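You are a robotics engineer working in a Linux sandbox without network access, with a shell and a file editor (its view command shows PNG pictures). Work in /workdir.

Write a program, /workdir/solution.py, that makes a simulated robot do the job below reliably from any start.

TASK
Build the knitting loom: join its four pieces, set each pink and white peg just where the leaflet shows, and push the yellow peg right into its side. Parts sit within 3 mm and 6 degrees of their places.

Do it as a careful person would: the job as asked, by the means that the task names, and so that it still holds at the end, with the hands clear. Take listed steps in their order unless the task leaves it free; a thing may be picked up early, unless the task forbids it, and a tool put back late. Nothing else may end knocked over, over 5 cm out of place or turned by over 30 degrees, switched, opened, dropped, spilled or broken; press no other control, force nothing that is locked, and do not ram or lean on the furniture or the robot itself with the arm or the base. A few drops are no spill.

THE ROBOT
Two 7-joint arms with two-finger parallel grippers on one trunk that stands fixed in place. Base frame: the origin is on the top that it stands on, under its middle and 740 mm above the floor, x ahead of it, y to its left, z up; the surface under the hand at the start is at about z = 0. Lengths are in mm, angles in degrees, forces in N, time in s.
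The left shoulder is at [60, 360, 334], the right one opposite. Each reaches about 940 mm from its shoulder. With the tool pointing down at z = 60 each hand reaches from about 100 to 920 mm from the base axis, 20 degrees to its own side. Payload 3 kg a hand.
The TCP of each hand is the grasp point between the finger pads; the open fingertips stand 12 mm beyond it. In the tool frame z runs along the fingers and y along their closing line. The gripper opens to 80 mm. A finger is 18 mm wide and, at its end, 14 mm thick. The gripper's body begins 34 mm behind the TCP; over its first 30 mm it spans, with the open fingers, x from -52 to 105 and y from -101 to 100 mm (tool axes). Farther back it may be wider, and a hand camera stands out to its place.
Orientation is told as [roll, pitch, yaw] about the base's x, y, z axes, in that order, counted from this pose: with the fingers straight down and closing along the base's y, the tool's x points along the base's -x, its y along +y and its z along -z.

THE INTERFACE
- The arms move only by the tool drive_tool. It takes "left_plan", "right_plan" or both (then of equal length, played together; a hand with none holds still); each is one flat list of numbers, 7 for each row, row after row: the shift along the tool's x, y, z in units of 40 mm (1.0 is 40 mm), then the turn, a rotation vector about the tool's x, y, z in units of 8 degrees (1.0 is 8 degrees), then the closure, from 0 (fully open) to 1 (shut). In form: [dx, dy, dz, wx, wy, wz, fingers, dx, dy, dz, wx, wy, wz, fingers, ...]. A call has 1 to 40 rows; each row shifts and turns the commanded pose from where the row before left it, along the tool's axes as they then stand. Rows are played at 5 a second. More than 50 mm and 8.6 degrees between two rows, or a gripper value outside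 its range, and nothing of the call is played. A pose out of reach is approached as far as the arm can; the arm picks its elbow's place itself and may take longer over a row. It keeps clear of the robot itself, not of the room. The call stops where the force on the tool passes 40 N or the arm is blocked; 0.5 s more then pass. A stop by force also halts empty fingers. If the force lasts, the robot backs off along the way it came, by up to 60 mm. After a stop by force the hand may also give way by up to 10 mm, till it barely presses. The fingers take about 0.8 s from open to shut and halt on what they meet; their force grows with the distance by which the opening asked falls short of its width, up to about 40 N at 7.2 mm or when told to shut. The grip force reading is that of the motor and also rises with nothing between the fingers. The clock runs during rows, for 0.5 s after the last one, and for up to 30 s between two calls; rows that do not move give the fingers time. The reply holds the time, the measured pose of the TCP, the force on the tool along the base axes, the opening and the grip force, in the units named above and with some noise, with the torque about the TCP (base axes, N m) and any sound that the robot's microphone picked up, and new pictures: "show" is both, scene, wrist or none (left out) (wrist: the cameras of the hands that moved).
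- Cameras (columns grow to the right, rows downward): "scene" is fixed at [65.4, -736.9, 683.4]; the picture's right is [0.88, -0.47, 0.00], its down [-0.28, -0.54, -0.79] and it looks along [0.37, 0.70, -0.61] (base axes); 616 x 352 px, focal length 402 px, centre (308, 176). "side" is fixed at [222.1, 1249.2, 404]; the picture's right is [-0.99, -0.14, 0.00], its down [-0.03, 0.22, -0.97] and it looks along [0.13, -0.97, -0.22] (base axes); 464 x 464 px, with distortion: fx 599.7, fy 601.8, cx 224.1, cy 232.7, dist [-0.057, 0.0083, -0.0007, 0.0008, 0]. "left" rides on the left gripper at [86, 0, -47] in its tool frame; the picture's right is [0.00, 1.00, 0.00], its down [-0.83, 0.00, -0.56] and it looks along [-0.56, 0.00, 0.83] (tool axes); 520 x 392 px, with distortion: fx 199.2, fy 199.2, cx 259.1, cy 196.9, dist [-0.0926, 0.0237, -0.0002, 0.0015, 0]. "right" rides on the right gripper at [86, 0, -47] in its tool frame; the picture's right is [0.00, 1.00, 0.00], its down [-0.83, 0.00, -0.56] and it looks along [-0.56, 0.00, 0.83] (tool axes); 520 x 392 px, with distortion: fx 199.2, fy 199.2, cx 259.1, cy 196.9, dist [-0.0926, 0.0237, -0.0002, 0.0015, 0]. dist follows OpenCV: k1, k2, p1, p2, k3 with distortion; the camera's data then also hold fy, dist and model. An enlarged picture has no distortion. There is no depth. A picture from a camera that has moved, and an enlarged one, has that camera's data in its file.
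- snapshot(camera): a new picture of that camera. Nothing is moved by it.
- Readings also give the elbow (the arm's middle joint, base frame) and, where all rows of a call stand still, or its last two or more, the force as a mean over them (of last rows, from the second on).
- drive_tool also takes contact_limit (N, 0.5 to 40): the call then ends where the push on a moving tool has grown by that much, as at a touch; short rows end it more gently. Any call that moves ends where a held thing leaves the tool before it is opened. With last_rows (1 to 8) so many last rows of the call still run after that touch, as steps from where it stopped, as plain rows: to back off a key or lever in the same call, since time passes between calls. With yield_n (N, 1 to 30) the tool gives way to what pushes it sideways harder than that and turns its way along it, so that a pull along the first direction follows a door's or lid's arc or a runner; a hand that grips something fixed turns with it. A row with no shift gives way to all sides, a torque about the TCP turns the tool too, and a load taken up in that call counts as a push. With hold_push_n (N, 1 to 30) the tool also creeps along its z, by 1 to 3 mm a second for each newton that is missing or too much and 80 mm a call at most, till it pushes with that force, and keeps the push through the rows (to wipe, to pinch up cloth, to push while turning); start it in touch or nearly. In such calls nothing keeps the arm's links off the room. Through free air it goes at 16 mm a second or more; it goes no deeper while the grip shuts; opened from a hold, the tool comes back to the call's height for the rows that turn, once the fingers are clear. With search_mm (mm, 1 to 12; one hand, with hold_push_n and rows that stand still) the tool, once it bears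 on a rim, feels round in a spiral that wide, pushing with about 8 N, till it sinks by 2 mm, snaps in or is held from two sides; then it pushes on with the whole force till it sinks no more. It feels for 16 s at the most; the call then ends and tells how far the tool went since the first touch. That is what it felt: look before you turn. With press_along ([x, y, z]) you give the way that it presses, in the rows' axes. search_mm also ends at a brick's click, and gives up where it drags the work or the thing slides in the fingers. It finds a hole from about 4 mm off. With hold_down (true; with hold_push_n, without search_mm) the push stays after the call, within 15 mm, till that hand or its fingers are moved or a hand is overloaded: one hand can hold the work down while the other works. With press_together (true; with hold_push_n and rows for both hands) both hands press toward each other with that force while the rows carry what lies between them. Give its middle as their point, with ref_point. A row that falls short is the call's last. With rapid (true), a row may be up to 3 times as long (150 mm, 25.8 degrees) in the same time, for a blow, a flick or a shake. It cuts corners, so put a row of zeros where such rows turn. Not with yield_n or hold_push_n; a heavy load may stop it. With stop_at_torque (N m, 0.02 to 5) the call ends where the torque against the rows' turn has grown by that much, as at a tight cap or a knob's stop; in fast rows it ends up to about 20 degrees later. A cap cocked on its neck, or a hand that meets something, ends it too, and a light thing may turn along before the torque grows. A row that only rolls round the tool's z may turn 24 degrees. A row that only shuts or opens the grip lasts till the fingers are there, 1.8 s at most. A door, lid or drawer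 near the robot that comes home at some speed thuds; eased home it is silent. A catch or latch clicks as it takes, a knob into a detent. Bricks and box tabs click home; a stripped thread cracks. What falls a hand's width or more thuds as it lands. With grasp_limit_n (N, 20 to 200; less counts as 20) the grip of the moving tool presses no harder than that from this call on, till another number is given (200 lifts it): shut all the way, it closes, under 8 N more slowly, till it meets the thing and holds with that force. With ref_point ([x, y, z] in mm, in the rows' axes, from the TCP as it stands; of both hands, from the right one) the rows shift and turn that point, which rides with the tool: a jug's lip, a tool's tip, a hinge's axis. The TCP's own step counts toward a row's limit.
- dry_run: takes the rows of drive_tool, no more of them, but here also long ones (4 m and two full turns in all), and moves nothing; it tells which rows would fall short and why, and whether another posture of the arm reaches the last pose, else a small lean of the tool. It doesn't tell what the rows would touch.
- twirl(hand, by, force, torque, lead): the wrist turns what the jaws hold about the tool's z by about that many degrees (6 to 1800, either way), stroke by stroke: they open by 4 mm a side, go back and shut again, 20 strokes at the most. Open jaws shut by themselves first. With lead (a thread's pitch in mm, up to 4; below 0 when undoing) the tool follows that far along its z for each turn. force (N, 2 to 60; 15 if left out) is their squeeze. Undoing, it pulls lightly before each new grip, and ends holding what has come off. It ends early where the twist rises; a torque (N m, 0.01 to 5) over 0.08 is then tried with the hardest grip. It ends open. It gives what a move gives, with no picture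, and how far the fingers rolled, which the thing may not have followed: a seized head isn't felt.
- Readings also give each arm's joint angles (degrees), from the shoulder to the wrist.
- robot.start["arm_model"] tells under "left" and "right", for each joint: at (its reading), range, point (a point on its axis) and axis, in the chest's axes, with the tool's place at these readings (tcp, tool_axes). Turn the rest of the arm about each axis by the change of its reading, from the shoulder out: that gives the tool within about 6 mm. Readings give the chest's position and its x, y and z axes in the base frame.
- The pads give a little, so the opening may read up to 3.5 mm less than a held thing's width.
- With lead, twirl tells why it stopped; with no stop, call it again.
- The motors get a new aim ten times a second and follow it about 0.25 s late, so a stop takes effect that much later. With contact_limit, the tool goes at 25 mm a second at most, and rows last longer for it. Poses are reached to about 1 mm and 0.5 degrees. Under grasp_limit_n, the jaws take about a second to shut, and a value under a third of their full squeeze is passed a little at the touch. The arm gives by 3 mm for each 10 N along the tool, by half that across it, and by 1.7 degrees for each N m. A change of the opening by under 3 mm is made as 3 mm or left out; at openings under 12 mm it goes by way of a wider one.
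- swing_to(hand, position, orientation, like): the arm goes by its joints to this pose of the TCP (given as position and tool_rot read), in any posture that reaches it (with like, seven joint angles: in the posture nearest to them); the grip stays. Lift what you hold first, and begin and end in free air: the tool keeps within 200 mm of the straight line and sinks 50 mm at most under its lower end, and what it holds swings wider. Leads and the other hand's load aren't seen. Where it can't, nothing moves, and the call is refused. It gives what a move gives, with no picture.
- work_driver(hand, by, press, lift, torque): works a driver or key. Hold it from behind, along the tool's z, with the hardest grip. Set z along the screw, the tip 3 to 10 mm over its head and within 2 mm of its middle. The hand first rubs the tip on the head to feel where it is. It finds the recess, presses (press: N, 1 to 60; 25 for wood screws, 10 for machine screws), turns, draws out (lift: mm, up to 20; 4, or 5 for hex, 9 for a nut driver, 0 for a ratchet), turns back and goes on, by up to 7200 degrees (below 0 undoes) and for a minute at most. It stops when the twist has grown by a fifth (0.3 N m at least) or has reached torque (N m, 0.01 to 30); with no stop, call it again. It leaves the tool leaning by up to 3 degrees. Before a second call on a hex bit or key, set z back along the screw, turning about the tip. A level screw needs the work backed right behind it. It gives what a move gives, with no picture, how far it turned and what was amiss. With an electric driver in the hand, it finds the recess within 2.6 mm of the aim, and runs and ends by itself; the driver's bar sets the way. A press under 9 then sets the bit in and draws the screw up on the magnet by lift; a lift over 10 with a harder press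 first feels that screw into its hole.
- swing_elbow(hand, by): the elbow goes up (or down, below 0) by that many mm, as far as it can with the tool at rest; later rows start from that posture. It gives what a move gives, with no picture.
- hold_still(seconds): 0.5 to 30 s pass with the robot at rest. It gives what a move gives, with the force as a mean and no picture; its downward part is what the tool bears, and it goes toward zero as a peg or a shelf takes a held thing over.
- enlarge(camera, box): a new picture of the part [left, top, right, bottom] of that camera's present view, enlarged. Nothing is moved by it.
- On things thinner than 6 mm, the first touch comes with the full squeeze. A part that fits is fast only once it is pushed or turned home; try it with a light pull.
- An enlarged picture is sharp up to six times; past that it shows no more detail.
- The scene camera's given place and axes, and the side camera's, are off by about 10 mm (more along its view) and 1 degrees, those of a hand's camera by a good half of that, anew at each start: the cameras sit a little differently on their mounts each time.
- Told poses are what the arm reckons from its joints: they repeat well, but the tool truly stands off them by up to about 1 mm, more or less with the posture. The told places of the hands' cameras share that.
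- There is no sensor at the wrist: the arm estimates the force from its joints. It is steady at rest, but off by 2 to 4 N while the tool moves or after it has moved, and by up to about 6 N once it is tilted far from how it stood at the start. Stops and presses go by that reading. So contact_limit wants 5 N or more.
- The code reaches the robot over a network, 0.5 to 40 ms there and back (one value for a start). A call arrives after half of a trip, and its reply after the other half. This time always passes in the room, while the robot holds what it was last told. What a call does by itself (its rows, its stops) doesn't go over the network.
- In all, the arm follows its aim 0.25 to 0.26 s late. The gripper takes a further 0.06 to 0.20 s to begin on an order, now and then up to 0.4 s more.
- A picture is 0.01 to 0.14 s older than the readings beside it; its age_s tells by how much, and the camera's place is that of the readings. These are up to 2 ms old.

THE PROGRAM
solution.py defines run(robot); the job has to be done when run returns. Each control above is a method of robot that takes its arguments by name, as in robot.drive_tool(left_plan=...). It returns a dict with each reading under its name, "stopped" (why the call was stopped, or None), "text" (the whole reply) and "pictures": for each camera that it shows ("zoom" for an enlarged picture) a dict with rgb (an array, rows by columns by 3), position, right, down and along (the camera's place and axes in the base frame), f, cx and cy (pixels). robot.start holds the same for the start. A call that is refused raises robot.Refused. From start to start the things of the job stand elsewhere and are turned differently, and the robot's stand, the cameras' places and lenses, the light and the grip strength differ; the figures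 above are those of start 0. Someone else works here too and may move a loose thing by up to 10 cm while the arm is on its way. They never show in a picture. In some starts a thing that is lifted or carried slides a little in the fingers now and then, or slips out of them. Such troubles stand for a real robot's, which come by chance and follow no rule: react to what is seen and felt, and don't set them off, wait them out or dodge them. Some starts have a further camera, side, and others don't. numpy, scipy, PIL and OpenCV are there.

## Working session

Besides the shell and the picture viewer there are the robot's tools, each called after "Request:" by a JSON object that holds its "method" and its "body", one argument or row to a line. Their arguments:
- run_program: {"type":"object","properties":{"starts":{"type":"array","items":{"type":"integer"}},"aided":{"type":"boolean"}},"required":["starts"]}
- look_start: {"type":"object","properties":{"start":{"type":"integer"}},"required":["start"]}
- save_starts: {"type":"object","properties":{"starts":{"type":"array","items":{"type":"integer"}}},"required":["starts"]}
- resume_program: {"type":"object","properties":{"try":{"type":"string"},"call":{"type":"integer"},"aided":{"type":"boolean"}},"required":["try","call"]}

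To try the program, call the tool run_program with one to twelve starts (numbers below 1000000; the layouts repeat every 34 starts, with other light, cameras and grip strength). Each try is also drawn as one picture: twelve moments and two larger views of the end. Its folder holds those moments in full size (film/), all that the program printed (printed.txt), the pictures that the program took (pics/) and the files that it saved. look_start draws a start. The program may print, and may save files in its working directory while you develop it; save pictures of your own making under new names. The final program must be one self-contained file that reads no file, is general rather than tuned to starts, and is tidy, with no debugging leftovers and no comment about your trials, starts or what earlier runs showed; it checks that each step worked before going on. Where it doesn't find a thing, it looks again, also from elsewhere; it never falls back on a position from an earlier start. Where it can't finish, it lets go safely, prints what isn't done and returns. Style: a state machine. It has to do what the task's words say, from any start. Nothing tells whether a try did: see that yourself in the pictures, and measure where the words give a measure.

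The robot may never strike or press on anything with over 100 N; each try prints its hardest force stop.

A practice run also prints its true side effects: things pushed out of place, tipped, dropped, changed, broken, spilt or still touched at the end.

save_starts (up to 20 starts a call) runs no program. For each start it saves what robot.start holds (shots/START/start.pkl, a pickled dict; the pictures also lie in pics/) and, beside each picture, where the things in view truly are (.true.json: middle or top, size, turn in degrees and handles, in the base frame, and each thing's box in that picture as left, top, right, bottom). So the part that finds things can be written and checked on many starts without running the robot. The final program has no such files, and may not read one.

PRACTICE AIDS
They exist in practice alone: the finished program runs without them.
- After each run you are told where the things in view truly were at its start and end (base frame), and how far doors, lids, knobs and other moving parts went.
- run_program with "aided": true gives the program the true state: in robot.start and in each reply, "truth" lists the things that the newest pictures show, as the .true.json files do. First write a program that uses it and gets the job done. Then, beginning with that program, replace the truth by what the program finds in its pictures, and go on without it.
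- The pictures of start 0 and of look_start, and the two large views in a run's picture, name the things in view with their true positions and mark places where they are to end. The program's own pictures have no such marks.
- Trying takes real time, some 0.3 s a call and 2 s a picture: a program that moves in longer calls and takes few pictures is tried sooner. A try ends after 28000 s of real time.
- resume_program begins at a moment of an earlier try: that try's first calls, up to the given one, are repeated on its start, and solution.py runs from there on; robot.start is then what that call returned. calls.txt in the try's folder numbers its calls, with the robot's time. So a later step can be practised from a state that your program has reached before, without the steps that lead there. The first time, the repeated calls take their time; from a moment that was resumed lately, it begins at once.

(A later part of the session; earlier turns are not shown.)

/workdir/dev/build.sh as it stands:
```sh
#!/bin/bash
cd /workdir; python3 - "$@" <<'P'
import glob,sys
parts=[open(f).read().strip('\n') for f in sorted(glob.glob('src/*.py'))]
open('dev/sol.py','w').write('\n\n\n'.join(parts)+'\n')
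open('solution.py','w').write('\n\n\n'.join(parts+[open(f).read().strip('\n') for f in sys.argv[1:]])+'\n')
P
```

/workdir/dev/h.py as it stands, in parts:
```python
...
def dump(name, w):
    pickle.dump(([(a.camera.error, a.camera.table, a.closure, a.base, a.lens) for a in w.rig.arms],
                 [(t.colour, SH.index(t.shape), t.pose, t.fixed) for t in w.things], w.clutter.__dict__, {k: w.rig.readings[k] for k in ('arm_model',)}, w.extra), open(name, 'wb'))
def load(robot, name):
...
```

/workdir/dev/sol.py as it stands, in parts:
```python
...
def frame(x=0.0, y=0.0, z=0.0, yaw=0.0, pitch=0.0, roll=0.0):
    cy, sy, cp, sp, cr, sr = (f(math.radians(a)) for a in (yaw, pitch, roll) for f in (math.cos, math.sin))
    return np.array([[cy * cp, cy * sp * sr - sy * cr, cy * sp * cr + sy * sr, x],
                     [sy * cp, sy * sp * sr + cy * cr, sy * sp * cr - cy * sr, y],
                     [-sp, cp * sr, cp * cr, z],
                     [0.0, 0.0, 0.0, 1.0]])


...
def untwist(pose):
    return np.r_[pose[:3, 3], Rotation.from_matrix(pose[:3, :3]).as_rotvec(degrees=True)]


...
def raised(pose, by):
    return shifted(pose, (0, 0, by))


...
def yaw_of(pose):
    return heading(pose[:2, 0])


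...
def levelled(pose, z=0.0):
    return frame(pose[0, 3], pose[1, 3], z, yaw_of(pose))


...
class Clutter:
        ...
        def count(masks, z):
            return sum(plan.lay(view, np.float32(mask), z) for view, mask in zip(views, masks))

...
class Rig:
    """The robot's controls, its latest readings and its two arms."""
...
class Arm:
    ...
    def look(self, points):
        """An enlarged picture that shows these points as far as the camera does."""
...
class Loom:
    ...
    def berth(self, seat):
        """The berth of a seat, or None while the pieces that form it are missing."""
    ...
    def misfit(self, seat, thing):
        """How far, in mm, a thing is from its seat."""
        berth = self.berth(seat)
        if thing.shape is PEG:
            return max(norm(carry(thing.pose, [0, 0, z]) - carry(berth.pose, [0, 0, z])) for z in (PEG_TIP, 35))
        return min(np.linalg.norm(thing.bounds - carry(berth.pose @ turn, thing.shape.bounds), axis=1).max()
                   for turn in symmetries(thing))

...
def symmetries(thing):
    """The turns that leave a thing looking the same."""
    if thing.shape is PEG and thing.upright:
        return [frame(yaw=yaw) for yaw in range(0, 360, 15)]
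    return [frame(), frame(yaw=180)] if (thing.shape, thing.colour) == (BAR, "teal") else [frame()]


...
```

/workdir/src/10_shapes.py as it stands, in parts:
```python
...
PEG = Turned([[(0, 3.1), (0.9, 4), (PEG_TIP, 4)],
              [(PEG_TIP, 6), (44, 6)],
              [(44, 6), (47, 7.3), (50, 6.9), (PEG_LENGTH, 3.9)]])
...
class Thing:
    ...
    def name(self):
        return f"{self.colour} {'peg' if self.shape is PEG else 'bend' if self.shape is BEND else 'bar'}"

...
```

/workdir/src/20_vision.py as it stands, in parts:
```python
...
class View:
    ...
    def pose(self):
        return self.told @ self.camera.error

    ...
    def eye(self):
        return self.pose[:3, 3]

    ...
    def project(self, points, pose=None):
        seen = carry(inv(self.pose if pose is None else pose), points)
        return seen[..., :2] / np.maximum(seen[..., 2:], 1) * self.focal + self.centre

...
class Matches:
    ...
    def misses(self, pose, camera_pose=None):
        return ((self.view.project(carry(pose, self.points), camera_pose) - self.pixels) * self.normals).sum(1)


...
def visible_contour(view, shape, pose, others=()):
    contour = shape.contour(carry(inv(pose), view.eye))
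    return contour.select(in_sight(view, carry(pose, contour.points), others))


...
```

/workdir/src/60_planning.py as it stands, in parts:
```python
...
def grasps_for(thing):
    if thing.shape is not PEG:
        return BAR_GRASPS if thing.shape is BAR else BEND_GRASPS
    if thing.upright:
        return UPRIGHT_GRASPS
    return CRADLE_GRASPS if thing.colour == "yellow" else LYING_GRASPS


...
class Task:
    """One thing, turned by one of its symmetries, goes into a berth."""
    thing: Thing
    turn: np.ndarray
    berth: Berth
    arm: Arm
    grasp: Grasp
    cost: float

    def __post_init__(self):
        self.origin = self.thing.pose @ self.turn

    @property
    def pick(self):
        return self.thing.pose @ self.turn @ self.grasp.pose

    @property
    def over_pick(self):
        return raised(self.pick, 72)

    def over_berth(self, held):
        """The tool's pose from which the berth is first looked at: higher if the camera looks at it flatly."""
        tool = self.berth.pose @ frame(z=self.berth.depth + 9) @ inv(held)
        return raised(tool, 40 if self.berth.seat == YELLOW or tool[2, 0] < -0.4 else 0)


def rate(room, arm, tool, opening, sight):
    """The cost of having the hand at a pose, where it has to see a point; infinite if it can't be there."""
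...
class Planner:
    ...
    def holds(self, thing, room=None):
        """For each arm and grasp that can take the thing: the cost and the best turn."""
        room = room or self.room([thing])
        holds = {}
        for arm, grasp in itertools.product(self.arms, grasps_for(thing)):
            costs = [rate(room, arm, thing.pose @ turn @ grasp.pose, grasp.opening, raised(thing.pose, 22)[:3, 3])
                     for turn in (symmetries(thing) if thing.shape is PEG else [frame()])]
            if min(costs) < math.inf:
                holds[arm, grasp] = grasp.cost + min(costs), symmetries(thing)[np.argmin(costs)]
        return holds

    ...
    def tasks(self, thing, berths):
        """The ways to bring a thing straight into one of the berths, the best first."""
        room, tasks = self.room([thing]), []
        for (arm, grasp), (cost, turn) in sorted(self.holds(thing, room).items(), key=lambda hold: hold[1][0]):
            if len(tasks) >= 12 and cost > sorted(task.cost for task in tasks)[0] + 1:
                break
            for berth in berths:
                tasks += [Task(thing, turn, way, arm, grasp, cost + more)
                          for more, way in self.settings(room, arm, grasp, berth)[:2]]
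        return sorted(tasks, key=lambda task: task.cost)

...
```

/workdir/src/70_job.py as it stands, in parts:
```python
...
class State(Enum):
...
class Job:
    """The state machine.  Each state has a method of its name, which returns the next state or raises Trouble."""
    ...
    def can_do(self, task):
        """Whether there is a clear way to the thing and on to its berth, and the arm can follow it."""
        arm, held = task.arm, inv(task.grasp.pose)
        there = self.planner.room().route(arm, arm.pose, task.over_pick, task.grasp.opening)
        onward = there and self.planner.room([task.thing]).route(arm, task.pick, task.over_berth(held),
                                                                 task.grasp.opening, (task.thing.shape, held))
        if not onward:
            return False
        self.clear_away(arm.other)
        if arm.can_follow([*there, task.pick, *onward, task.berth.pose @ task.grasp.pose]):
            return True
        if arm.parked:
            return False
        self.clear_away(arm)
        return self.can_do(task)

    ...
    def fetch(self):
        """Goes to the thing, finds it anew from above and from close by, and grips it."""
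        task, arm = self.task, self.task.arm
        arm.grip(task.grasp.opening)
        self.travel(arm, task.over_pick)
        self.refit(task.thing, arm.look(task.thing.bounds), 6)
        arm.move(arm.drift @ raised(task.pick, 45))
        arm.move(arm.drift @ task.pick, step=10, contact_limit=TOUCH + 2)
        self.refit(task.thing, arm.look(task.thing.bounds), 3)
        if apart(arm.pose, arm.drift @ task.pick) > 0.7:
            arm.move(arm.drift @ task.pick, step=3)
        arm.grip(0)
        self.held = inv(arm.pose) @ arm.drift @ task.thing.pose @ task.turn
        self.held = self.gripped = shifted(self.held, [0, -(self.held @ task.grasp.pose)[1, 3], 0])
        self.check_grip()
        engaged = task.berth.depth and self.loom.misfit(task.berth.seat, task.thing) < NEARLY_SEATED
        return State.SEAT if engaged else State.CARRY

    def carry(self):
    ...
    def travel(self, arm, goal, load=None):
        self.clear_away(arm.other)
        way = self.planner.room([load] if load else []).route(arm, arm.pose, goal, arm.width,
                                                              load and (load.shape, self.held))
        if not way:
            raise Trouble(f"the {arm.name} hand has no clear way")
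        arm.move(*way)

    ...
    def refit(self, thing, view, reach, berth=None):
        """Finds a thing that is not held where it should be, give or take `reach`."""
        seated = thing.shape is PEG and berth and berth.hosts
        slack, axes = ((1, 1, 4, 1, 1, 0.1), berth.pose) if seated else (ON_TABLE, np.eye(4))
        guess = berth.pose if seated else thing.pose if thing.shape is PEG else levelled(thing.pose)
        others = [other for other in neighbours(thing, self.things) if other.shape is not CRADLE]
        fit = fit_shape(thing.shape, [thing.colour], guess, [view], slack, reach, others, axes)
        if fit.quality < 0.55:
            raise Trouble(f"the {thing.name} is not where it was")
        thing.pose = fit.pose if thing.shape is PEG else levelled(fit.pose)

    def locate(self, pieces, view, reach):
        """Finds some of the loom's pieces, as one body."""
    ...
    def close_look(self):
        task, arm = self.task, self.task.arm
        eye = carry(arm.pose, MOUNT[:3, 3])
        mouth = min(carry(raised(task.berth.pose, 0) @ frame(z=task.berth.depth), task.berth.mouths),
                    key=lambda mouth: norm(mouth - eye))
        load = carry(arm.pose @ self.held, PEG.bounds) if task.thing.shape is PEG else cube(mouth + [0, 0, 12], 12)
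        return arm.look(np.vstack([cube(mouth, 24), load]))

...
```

```bash
cd /workdir && python3 - <<'E'
def sub(f,a,b):
    s=open(f).read(); assert s.count(a)==1,(f,a); open(f,'w').write(s.replace(a,b))
P='src/60_planning.py'; J='src/70_job.py'
sub(P,'''    """One thing, turned by one of its symmetries, goes into a berth."""
    thing: Thing
    turn: np.ndarray
''','''    """A thing goes from its origin, which is its pose turned by one of its symmetries, into a berth."""
    thing: Thing
    origin: np.ndarray
''')
sub(P,'''    def __post_init__(self):
        self.origin = self.thing.pose @ self.turn

''','')
sub(P,'return self.thing.pose @ self.turn @ self.grasp.pose','return self.origin @ self.grasp.pose')
sub(P,'''        """For each arm and grasp that can take the thing: the cost and the best turn."""
        room = room or self.room([thing])
        holds = {}
        for arm, grasp in itertools.product(self.arms, grasps_for(thing)):
            costs = [rate(room, arm, thing.pose @ turn @ grasp.pose, grasp.opening, raised(thing.pose, 22)[:3, 3])
                     for turn in (symmetries(thing) if thing.shape is PEG else [frame()])]
            if min(costs) < math.inf:
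                holds[arm, grasp] = grasp.cost + min(costs), symmetries(thing)[np.argmin(costs)]
''','''        """For each arm and grasp that can take the thing: the cost, and the thing's pose turned to suit it."""
        room = room or self.room([thing])
        poses = [thing.pose @ turn for turn in symmetries(thing)] if thing.shape is PEG else [thing.pose]
        holds = {}
        for arm, grasp in itertools.product(self.arms, grasps_for(thing)):
            costs = [rate(room, arm, pose @ grasp.pose, grasp.opening, raised(pose, 22)[:3, 3]) for pose in poses]
            if min(costs) < math.inf:
                holds[arm, grasp] = grasp.cost + min(costs), poses[np.argmin(costs)]
''')
sub(P,'for (arm, grasp), (cost, turn) in sorted','for (arm, grasp), (cost, origin) in sorted')
sub(P,'Task(thing, turn, way','Task(thing, origin, way')
sub(J,'''        self.travel(arm, task.over_pick)
        self.refit(task.thing, arm.look(task.thing.bounds), 6)
''','''        self.travel(arm, task.over_pick)
        task.thing.pose = task.origin
        task.origin = self.refit(task.thing, arm.look(task.thing.bounds), 6)
''')
sub(J,'''        self.refit(task.thing, arm.look(task.thing.bounds), 3)
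''','''        task.origin = self.refit(task.thing, arm.look(task.thing.bounds), 3)
''')
sub(J,'arm.drift @ task.thing.pose @ task.turn','arm.drift @ task.origin')
sub(J,'''        thing.pose = fit.pose if thing.shape is PEG else levelled(fit.pose)
''','''        thing.pose = fit.pose if thing.shape is PEG else levelled(fit.pose)
        return thing.pose
''')
sub(J,'raised(task.berth.pose, 0) @','task.berth.pose @')
E
cat > dev/tail.py <<'E'
import pickle, os, time, io, traceback
np.set_printoptions(precision=2, suppress=True, linewidth=200)
class DEV: calls = 0; state = ''; log = None; job = None; n = 0; t0 = time.time()
def say(*a):
    DEV.log.write(' '.join(str(round(float(x), 2)) if isinstance(x, float) else str(x) for x in a) + '\n'); DEV.log.flush()
_G = {k: v for k, v in globals().items() if isinstance(v, (type, Prism, Turned))}
for _n in ('BAR_GRASPS', 'BEND_GRASPS', 'UPRIGHT_GRASPS', 'LYING_GRASPS', 'CRADLE_GRASPS'):
    for _k, _g in enumerate(globals()[_n]): _G[f'{_n}{_k}'] = _g
_ID = {id(v): k for k, v in _G.items()}
def dev_dump(job, name):
    class P(pickle.Pickler):
        def persistent_id(s, o): return 'robot' if o is job.rig.robot else _ID.get(id(o))
    keep = job.rig.readings; job.rig.readings = {k: v for k, v in keep.items() if k != 'pictures'}
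    P(open(name, 'wb')).dump((job, DEV.calls, DEV.state)); job.rig.readings = keep
def dev_load(name, robot):
    class U(pickle.Unpickler):
        def persistent_load(s, k): return robot if k == 'robot' else _G[k]
    return U(open(name, 'rb')).load()
_call = Rig.call
def call(self, control, **a):
    DEV.calls += 1
    r = _call(self, control, **a)
    if r.get('stopped') or r.get('sound'): say('    !', DEV.calls, control, r.get('stopped'), r.get('sound') or '', [r.get(h + '_wrist_force') for h in ('right', 'left')])
    if control == 'dry_run' and 'every' not in r['text']: say('    dry', r['text'][:200])
    return r
Rig.call = call
_fit = fit_shape
def fit_shape(shape, colours, guess, views, slack, reach, others=(), axes=np.eye(4)):
    f = _fit(shape, colours, guess, views, slack, reach, others, axes)
    if len(views) == 1 and DEV.state != 'survey':
        v = views[0]; sc = 1.5
        if not hasattr(v, 'im'): v.im = cv2.resize(v.rgb[..., ::-1], None, fx=sc, fy=sc, interpolation=cv2.INTER_CUBIC); v.nm = f'd{DEV.calls:04d}_{DEV.state}.jpg'
        c = visible_contour(v, shape, f.pose, others)
        for u in v.project(carry(f.pose, c.points)): cv2.circle(v.im, tuple(int(x) for x in np.clip(((u+.5)*sc-.5)*16, -1e6, 1e6)), 14, (0, 0, 255), -1, cv2.LINE_AA, 4)
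        for m in f.matches:
            for u, e in zip(m.pixels, m.misses(f.pose)):
                if abs(e) < .9: cv2.circle(v.im, tuple(int(x) for x in ((u+.5)*sc-.5)*16), 16, (0, 255, 0), -1, cv2.LINE_AA, 4)
        cv2.imwrite(v.nm, v.im)
        mid = carry(guess, shape.middle); d = axes[:3, :3].T @ (carry(f.pose, shape.middle) - mid)
        say('      fit', DEV.calls, type(shape).__name__[0], '+'.join(sorted(colours)), 'r', reach, 'q', f.quality, 'n', sum(m.sought for m in f.matches), d, axes[:3, :3].T @ untwist(f.pose @ inv(guess))[3:])
    return f
_measure = Job.measure
def measure(self):
    p = _measure(self); say('    meas', untwist(p), 'F', self.task.arm.force, 'w', self.task.arm.width); return p
Job.measure = measure
def _wrap(name):
    f = getattr(Job, name)
    def g(self):
        DEV.state = name
        if name in ('choose', 'fetch', 'recover', 'inspect', 'carry'): dev_dump(self, f'st{DEV.calls:04d}_{name}.pkl')
        say(name.upper(), 'call', DEV.calls, 'clock', self.rig.readings['clock'], 'real', round(time.time() - DEV.t0))
        try: r = f(self)
        except Trouble as t: say('  TROUBLE', t); print('call', DEV.calls, end=' '); raise
        t = self.task
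        if name == 'choose' and t:
            st = t.arm.stance
            say('  task', t.thing.name, t.origin[:3, 3].round(), '->', t.berth.seat or 'spot', t.berth.pose[:3, 3].round(), t.arm.name, 'cost', t.cost, 'pick', st(t.pick).round(), 'put', st(t.berth.pose @ t.grasp.pose).round())
        if name == 'plan_site': say('  site', self.loom.site[:2, 3], yaw_of(self.loom.site))
        if name == 'survey':
            say('  found', dict(Counter(x.colour + ('' if x.shape is PEG else '_f') for x in self.things)), 'lying', sum(x.shape is PEG and not x.upright for x in self.things) - 1, 'seated', len(self.loom.parts))
        if name == 'check' and t.berth.hosts: say('  misfit', self.loom.misfit(t.berth.seat, t.thing))
        return r
    setattr(Job, name, g)
for _s in State:
    if _s is not State.END: _wrap(_s.name.lower())
_shc = side_hole_contrast
def side_hole_contrast(v, p):
    c = _shc(v, p); say('  side hole contrast', c); return c
def run(robot):
    DEV.log = open('log.txt', 'w')
    if 'arm_model' in robot.start and robot.start['clock'] == 0: job = Job(robot)
    else:
        job, DEV.calls, state = dev_load(open('/workdir/dev/resume.txt').read().strip(), robot)
        job.rig.readings.update(robot.start)
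        first = getattr(Job, state); sv = Job.survey
        def once(self): Job.survey = sv; return first(self)
        Job.survey = once
    try: job.run()
    except Exception: say(traceback.format_exc()); raise
    print('tasks', job.tasks_begun, 'troubles', job.troubles, 'calls', DEV.calls, 'clock', job.rig.readings['clock'], 'real', round(time.time() - DEV.t0))
E
bash dev/build.sh dev/tail.py && python3 -c "import solution"
```

```text
(no output)
```

Request:
{"method": "run_program", "body": {
  "starts": [4]
}}

```text
start 4: the program ran to its end; ended at 1453 s after 1458 calls; force stops 1, the hardest at 40 N; side effects: none; picture: runs/021_start4/film.png
truly, at the start (base frame, mm): knitting loom bar middle [187.0, -614.0, 11.0], turned 130.0 degrees; knitting loom bar middle [365.0, -541.0, 11.0], turned -15.0 degrees; knitting loom bend middle [345.0, -335.0, 11.0], turned -142.0 degrees; knitting loom bend middle [354.0, -676.0, 11.0], turned 7.0 degrees; loom peg middle [114.0, -220.0, 26.0], turned 128.0 degrees; loom peg middle [288.0, -180.0, 36.0], turned -103.0 degrees; loom peg middle [341.0, -147.0, 36.0], turned -103.0 degrees; loom peg middle [330.0, -190.0, 36.0], turned -103.0 degrees; loom peg middle [383.0, -157.0, 36.0], turned -103.0 degrees; loom peg middle [373.0, -200.0, 36.0], turned -103.0 degrees; loom peg middle [426.0, -168.0, 36.0], turned -103.0 degrees; loom peg middle [283.0, -843.0, 36.0], turned -78.0 degrees; loom peg middle [159.0, -793.0, 26.0], turned -92.0 degrees; loom peg middle [326.0, -834.0, 36.0], turned -78.0 degrees; loom peg middle [336.0, -877.0, 36.0], turned -78.0 degrees; loom peg middle [369.0, -825.0, 36.0], turned -78.0 degrees
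truly, at the end (base frame, mm): knitting loom bar middle [367.0, 65.0, 11.0], turned -72.0 degrees; knitting loom bar middle [239.0, 14.0, 11.0], turned 90.0 degrees; knitting loom bend middle [442.0, -6.0, 11.0], turned -73.0 degrees; knitting loom bend middle [352.0, -163.0, 57.0], turned 106.0 degrees; loom peg middle [114.0, -220.0, 26.0], turned 128.0 degrees; loom peg middle [285.0, -179.0, 37.0], turned -94.0 degrees; loom peg middle [339.0, -146.0, 37.0], turned -101.0 degrees; loom peg middle [332.0, -191.0, 37.0], turned -95.0 degrees; loom peg middle [339.0, -599.0, 7.0], turned -26.0 degrees; loom peg middle [373.0, -200.0, 36.0], turned -103.0 degrees; loom peg middle [427.0, -168.0, 37.0], turned -104.0 degrees; loom peg middle [283.0, -843.0, 36.0], turned -78.0 degrees; loom peg middle [159.0, -793.0, 26.0], turned -92.0 degrees; loom peg middle [326.0, -834.0, 36.0], turned -78.0 degrees; loom peg middle [336.0, -877.0, 36.0], turned -78.0 degrees; loom peg middle [369.0, -825.0, 36.0], turned -78.0 degrees
call 129 CARRY: the loom is not where it was
call 195 CARRY: the loom is not where it was
call 262 CARRY: the loom is not where it was
call 329 CARRY: the loom is not where it was
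call 395 CARRY: the loom is not where it was
call 554 CHECK: the loom is not where it was
call 721 CHOOSE: found no way to set the left bend
call 870 CHOOSE: found no way to set the left bend
call 1017 CHOOSE: found no way to set the left bend
call 1164 CHOOSE: found no way to set the left bend
call 1311 CHOOSE: found no way to set the left bend
call 1458 CHOOSE: found no way to set the left bend
Not done: left bend, teal bar, pink peg 1, white peg 1, pink peg 2, white peg 2, pink peg 3, white peg 3, pink peg 4, white peg 4, pink peg 5, white peg 5, pink peg 6, white peg 6, pink peg 7, white peg 7, yellow peg
tasks 11 troubles 12 calls 1458 clock 1453.1 real 1832
```

```bash
cd /workdir/runs/021_start4 && head -60 log.txt | cut -c1-190; grep -n "TROUBLE\|task\|SURVEY\|!" log.txt | cut -c1-200 | sed -n 1,50p
```

```text
SURVEY call 0 clock 0.0 real 0
  found {'teal_f': 3, 'wood_f': 3, 'purple_f': 1, 'pink': 7, 'white': 7, 'yellow': 1} lying 1 seated 0
CHOOSE call 53 clock 32.9 real 55
FIND_SIDE_HOLE call 53 clock 32.9 real 55
      fit 56 P purple r 6 q 1.0 n 276 [ 0.18 -1.02 -0.45] [-0.24  0.02 -0.18]
  side hole contrast 0.0
CHOOSE call 56 clock 62.5 real 65
PLAN_SITE call 56 clock 62.5 real 65
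  site [420.  75.] -75.0
CHOOSE call 56 clock 62.5 real 75
  task purple bar [ 187. -615.    0.] -> purple bar [372.  62.   0.] right cost 1.3 pick [-64. 285.  16.  13.  15.   0.] put [ 54. 525.  16.  51.  15.   0.]
FETCH call 57 clock 62.5 real 78
      fit 60 P purple r 6 q 0.97 n 233 [-0.51  1.03 -0.46] [0.07 0.01 0.11]
      fit 63 P purple r 3 q 0.97 n 186 [ 0.1  -0.33 -0.43] [ 0.   -0.01 -0.03]
CARRY call 64 clock 83.3 real 85
      fit 66 P purple r 7 q 0.98 n 166 [-0.15  0.05  0.35] [0.55 0.12 0.37]
LAY call 66 clock 91.5 real 97
RELEASE call 68 clock 93.6 real 100
CHECK call 70 clock 95.8 real 101
      fit 71 P purple r 6 q 0.97 n 233 [-0.59 -0.3  -0.41] [-0.04 -0.02  0.03]
CHOOSE call 71 clock 95.8 real 102
FIND_SIDE_HOLE call 71 clock 95.8 real 102
      fit 74 P purple r 6 q 1.0 n 276 [-0.49  0.03 -0.84] [-0.22  0.46 -0.08]
  side hole contrast 0.29
CHOOSE call 74 clock 99.8 real 104
  task teal bend [ 321. -681.    0.] -> left bend [404. 130.   0.] right cost 0.21 pick [-44. 418.  14.  -9.  -0.   0.] put [ 60. 609.  14. -15.  -0.   0.]
FETCH call 75 clock 99.8 real 104
      fit 78 P teal r 6 q 0.97 n 237 [-0.13 -0.1  -0.61] [-0.03  0.23  0.05]
      fit 81 P teal r 3 q 0.73 n 164 [-0.07  0.03 -0.65] [-0.09  0.16  0.06]
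CARRY call 82 clock 111.2 real 110
      fit 84 P teal r 7 q 0.82 n 157 [-0.19 -0.01  0.61] [ 0.37 -0.05  0.29]
      fit 84 G purple r 8 q 0.92 n 192 [-0.27  0.26 -0.52] [-0.07  0.22  0.06]
      fit 84 G purple r 2 q 0.92 n 191 [ 0.03  0.02 -0.5 ] [-0.1   0.21 -0.02]
ENTER call 84 clock 119.0 real 118
      fit 86 P teal r 2 q 0.84 n 92 [0.05 0.37 0.14] [ 0.57 -0.2  -0.18]
      fit 86 G purple r 2.5 q 0.98 n 116 [ 0.37 -0.2  -0.44] [-0.07  0.21  0.07]
    meas [-0.28  0.43 30.98 -0.48  0.16  0.33] F [-0.8 -2.1 -0.8] w 31.3
      fit 88 P teal r 2 q 0.92 n 97 [0.09 0.1  0.59] [0.53 0.19 0.09]
      fit 88 G purple r 2.5 q 0.94 n 115 [-0.14 -0.1  -0.3 ] [-0.09  0.26 -0.02]
    meas [-0.25 -0.18 24.09  0.38  0.45  0.06] F [-1.6 -2.1 -0.2] w 31.3
      fit 90 P teal r 2 q 0.88 n 98 [0.1  0.31 0.51] [ 0.4   0.12 -0.1 ]
      fit 90 G purple r 2.5 q 0.98 n 117 [ 0.13  0.21 -0.58] [-0.12  0.25 -0.  ]
    meas [-0.24  0.02 24.85  0.01 -0.36 -0.23] F [-1.7 -3.2 -0.2] w 31.3
      fit 92 P teal r 2 q 0.9 n 114 [0.04 0.23 0.5 ] [ 0.41  0.61 -0.1 ]
      fit 92 G purple r 2.5 q 0.97 n 114 [-0.23  0.1  -0.65] [-0.07  0.28  0.05]
    meas [ 0.21  0.16 19.58  0.62  0.23 -0.28] F [-2.3 -2.4  4.9] w 31.3
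      fit 94 P teal r 7 q 0.88 n 101 [-0.02  0.22  0.71] [ 0.63  0.87 -0.12]
      fit 95 P teal r 2 q 0.9 n 101 [-0.04  0.32  0.59] [ 0.5   0.75 -0.22]
      fit 95 G purple r 2.5 q 0.99 n 115 [-0.14 -0.09 -0.6 ] [-0.1   0.27  0.32]
    meas [ 0.02 -1.09 23.29  0.5   0.07 -0.48] F [ 0.7 -2.   1.8] w 31.3
      fit 97 P teal r 2 q 0.83 n 101 [-0.02  0.38  0.48] [ 0.51  0.68 -0.29]
      fit 97 G purple r 2.5 q 0.97 n 115 [ 0.19  0.06 -0.62] [-0.12  0.31  0.01]
    meas [ 0.06  0.57 24.48 -0.1  -0.11  0.07] F [ 1.7 -1.7  1.8] w 31.3
      fit 99 P teal r 2 q 0.88 n 99 [0.04 0.24 0.63] [ 0.56  0.87 -0.13]
      fit 99 G purple r 2.5 q 0.98 n 115 [ 0.12  0.08 -0.39] [-0.12  0.21 -0.01]
    meas [-0.09 -0.39 24.95  0.17  0.05 -0.08] F [ 2.3 -1.5  1.9] w 31.3
      fit 101 P teal r 2 q 0.88 n 101 [0.01 0.34 0.58] [ 0.46  0.77 -0.22]
      fit 101 G purple r 2.5 q 0.98 n 115 [-0.13 -0.05 -0.61] [-0.06  0.3   0.  ]
    meas [-0.12  0.17 24.44  0.06 -0.01  0.01] F [ 1.4 -1.3  1.1] w 31.3
      fit 103 P teal r 2 q 0.82 n 120 [-0.08  0.25  0.57] [ 0.34  0.66 -0.07]
1:SURVEY call 0 clock 0.0 real 0
11:  task purple bar [ 187. -615.    0.] -> purple bar [372.  62.   0.] right cost 1.3 pick [-64. 285.  16.  13.  15.   0.] put [ 54. 525.  16.  51.  15.   0.]
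26:  task teal bend [ 321. -681.    0.] -> left bend [404. 130.   0.] right cost 0.21 pick [-44. 418.  14.  -9.  -0.   0.] put [ 60. 609.  14. -15.  -0.   0.]
80:    ! 114 drive_tool stopped in row 1 (right hand): the force on the tool passed its limit at 40 N (the readings are from after the stop); the commanded pose is now the measured one  [[1.4, -2.0, 0
87:  task teal bend [ 371. -316.    0.] -> right bend [434.  20.  -0.] left cost 0.2 pick [-69. 731.  14. -13.  -0.   0.] put [-47. 530.  14.  32.   0.  -0.]
94:  TROUBLE the loom is not where it was
96:SURVEY call 134 clock 171.2 real 166
99:  task teal bend [ 371. -317.    0.] -> right bend [435.  22.   0.] left cost 0.52 pick [-69. 744.  14.   2.  -0.   0.] put [-46. 540.  14.  47.  -0.   0.]
106:  TROUBLE the loom is not where it was
108:SURVEY call 200 clock 256.1 real 256
111:  task teal bend [ 371. -317.    0.] -> right bend [434.  21.   0.] left cost 0.55 pick [-69. 720.  14. -29.  -0.   0.] put [-47. 518.  14.  18.  -0.   0.]
118:  TROUBLE the loom is not where it was
120:SURVEY call 267 clock 336.8 real 354
123:  task teal bend [ 372. -317.    0.] -> right bend [434.  21.   0.] left cost 2.08 pick [-68. 709.  16. -44.  15.   0.] put [-48. 505.  16.   3.  15.   0.]
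130:  TROUBLE the loom is not where it was
132:SURVEY call 334 clock 417.8 real 444
135:  task teal bend [ 373. -317.    0.] -> right bend [434.  22.   0.] left cost 0.2 pick [-69. 733.  14. -14.  -0.   0.] put [-47. 530.  14.  33.  -0.   0.]
142:  TROUBLE the loom is not where it was
144:SURVEY call 400 clock 503.8 real 550
147:  task teal bend [ 373. -316.    0.] -> right bend [434.  21.   0.] left cost 2.66 pick [-68. 720.  16. -29.  15.   0.] put [-47. 518.  16.  18.  15.   0.]
185:  task teal bar [ 364. -542.    0.] -> teal bar [467.  92.  -0.] right cost 0.11 pick [-31. 354.  14.  16.  -0.   0.] put [ 48. 608.  14.  58.   0.  -0.]
241:  task pink peg [ 384. -159.   10.] -> pink peg 7 [371. 171.   7.] right cost 0.27 pick [ 32. 381.  48.   2.   0.  -0.] put [ 60. 616.  45.  31.   0.  -0.]
259:    ! 542 drive_tool stopped in row 6 (right hand): the force on the tool changed by as much as was asked; the commanded pose now lies on the row's line, as far along as the tool got  [[1.9, -0.9,
280:  TROUBLE the loom is not where it was
282:SURVEY call 556 clock 658.0 real 743
284:SURVEY call 607 clock 689.9 real 805
286:SURVEY call 656 clock 733.9 real 870
289:  task teal bar [463.  94.   0.] -> spot [240.  15.   0.] left cost 0.45 pick [-33. 483.  14. -39.  -0.   0.] put [-62. 389.  14. -28.  -0.   0.]
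300:  TROUBLE found no way to set the left bend
302:SURVEY call 721 clock 816.2 real 976
304:SURVEY call 772 clock 849.9 real 1037
306:SURVEY call 821 clock 894.5 real 1104
309:  TROUBLE found no way to set the left bend
311:SURVEY call 870 clock 943.0 real 1175
313:SURVEY call 919 clock 990.1 real 1233
315:SURVEY call 968 clock 1032.3 real 1288
318:  TROUBLE found no way to set the left bend
320:SURVEY call 1017 clock 1075.6 real 1342
322:SURVEY call 1066 clock 1114.8 real 1390
324:SURVEY call 1115 clock 1156.2 real 1445
327:  TROUBLE found no way to set the left bend
329:SURVEY call 1164 clock 1199.6 real 1495
331:SURVEY call 1213 clock 1239.6 real 1544
333:SURVEY call 1262 clock 1280.9 real 1601
336:  TROUBLE found no way to set the left bend
338:SURVEY call 1311 clock 1324.5 real 1655
340:SURVEY call 1360 clock 1365.0 real 1707
342:SURVEY call 1409 clock 1408.4 real 1771
345:  TROUBLE found no way to set the left bend
```

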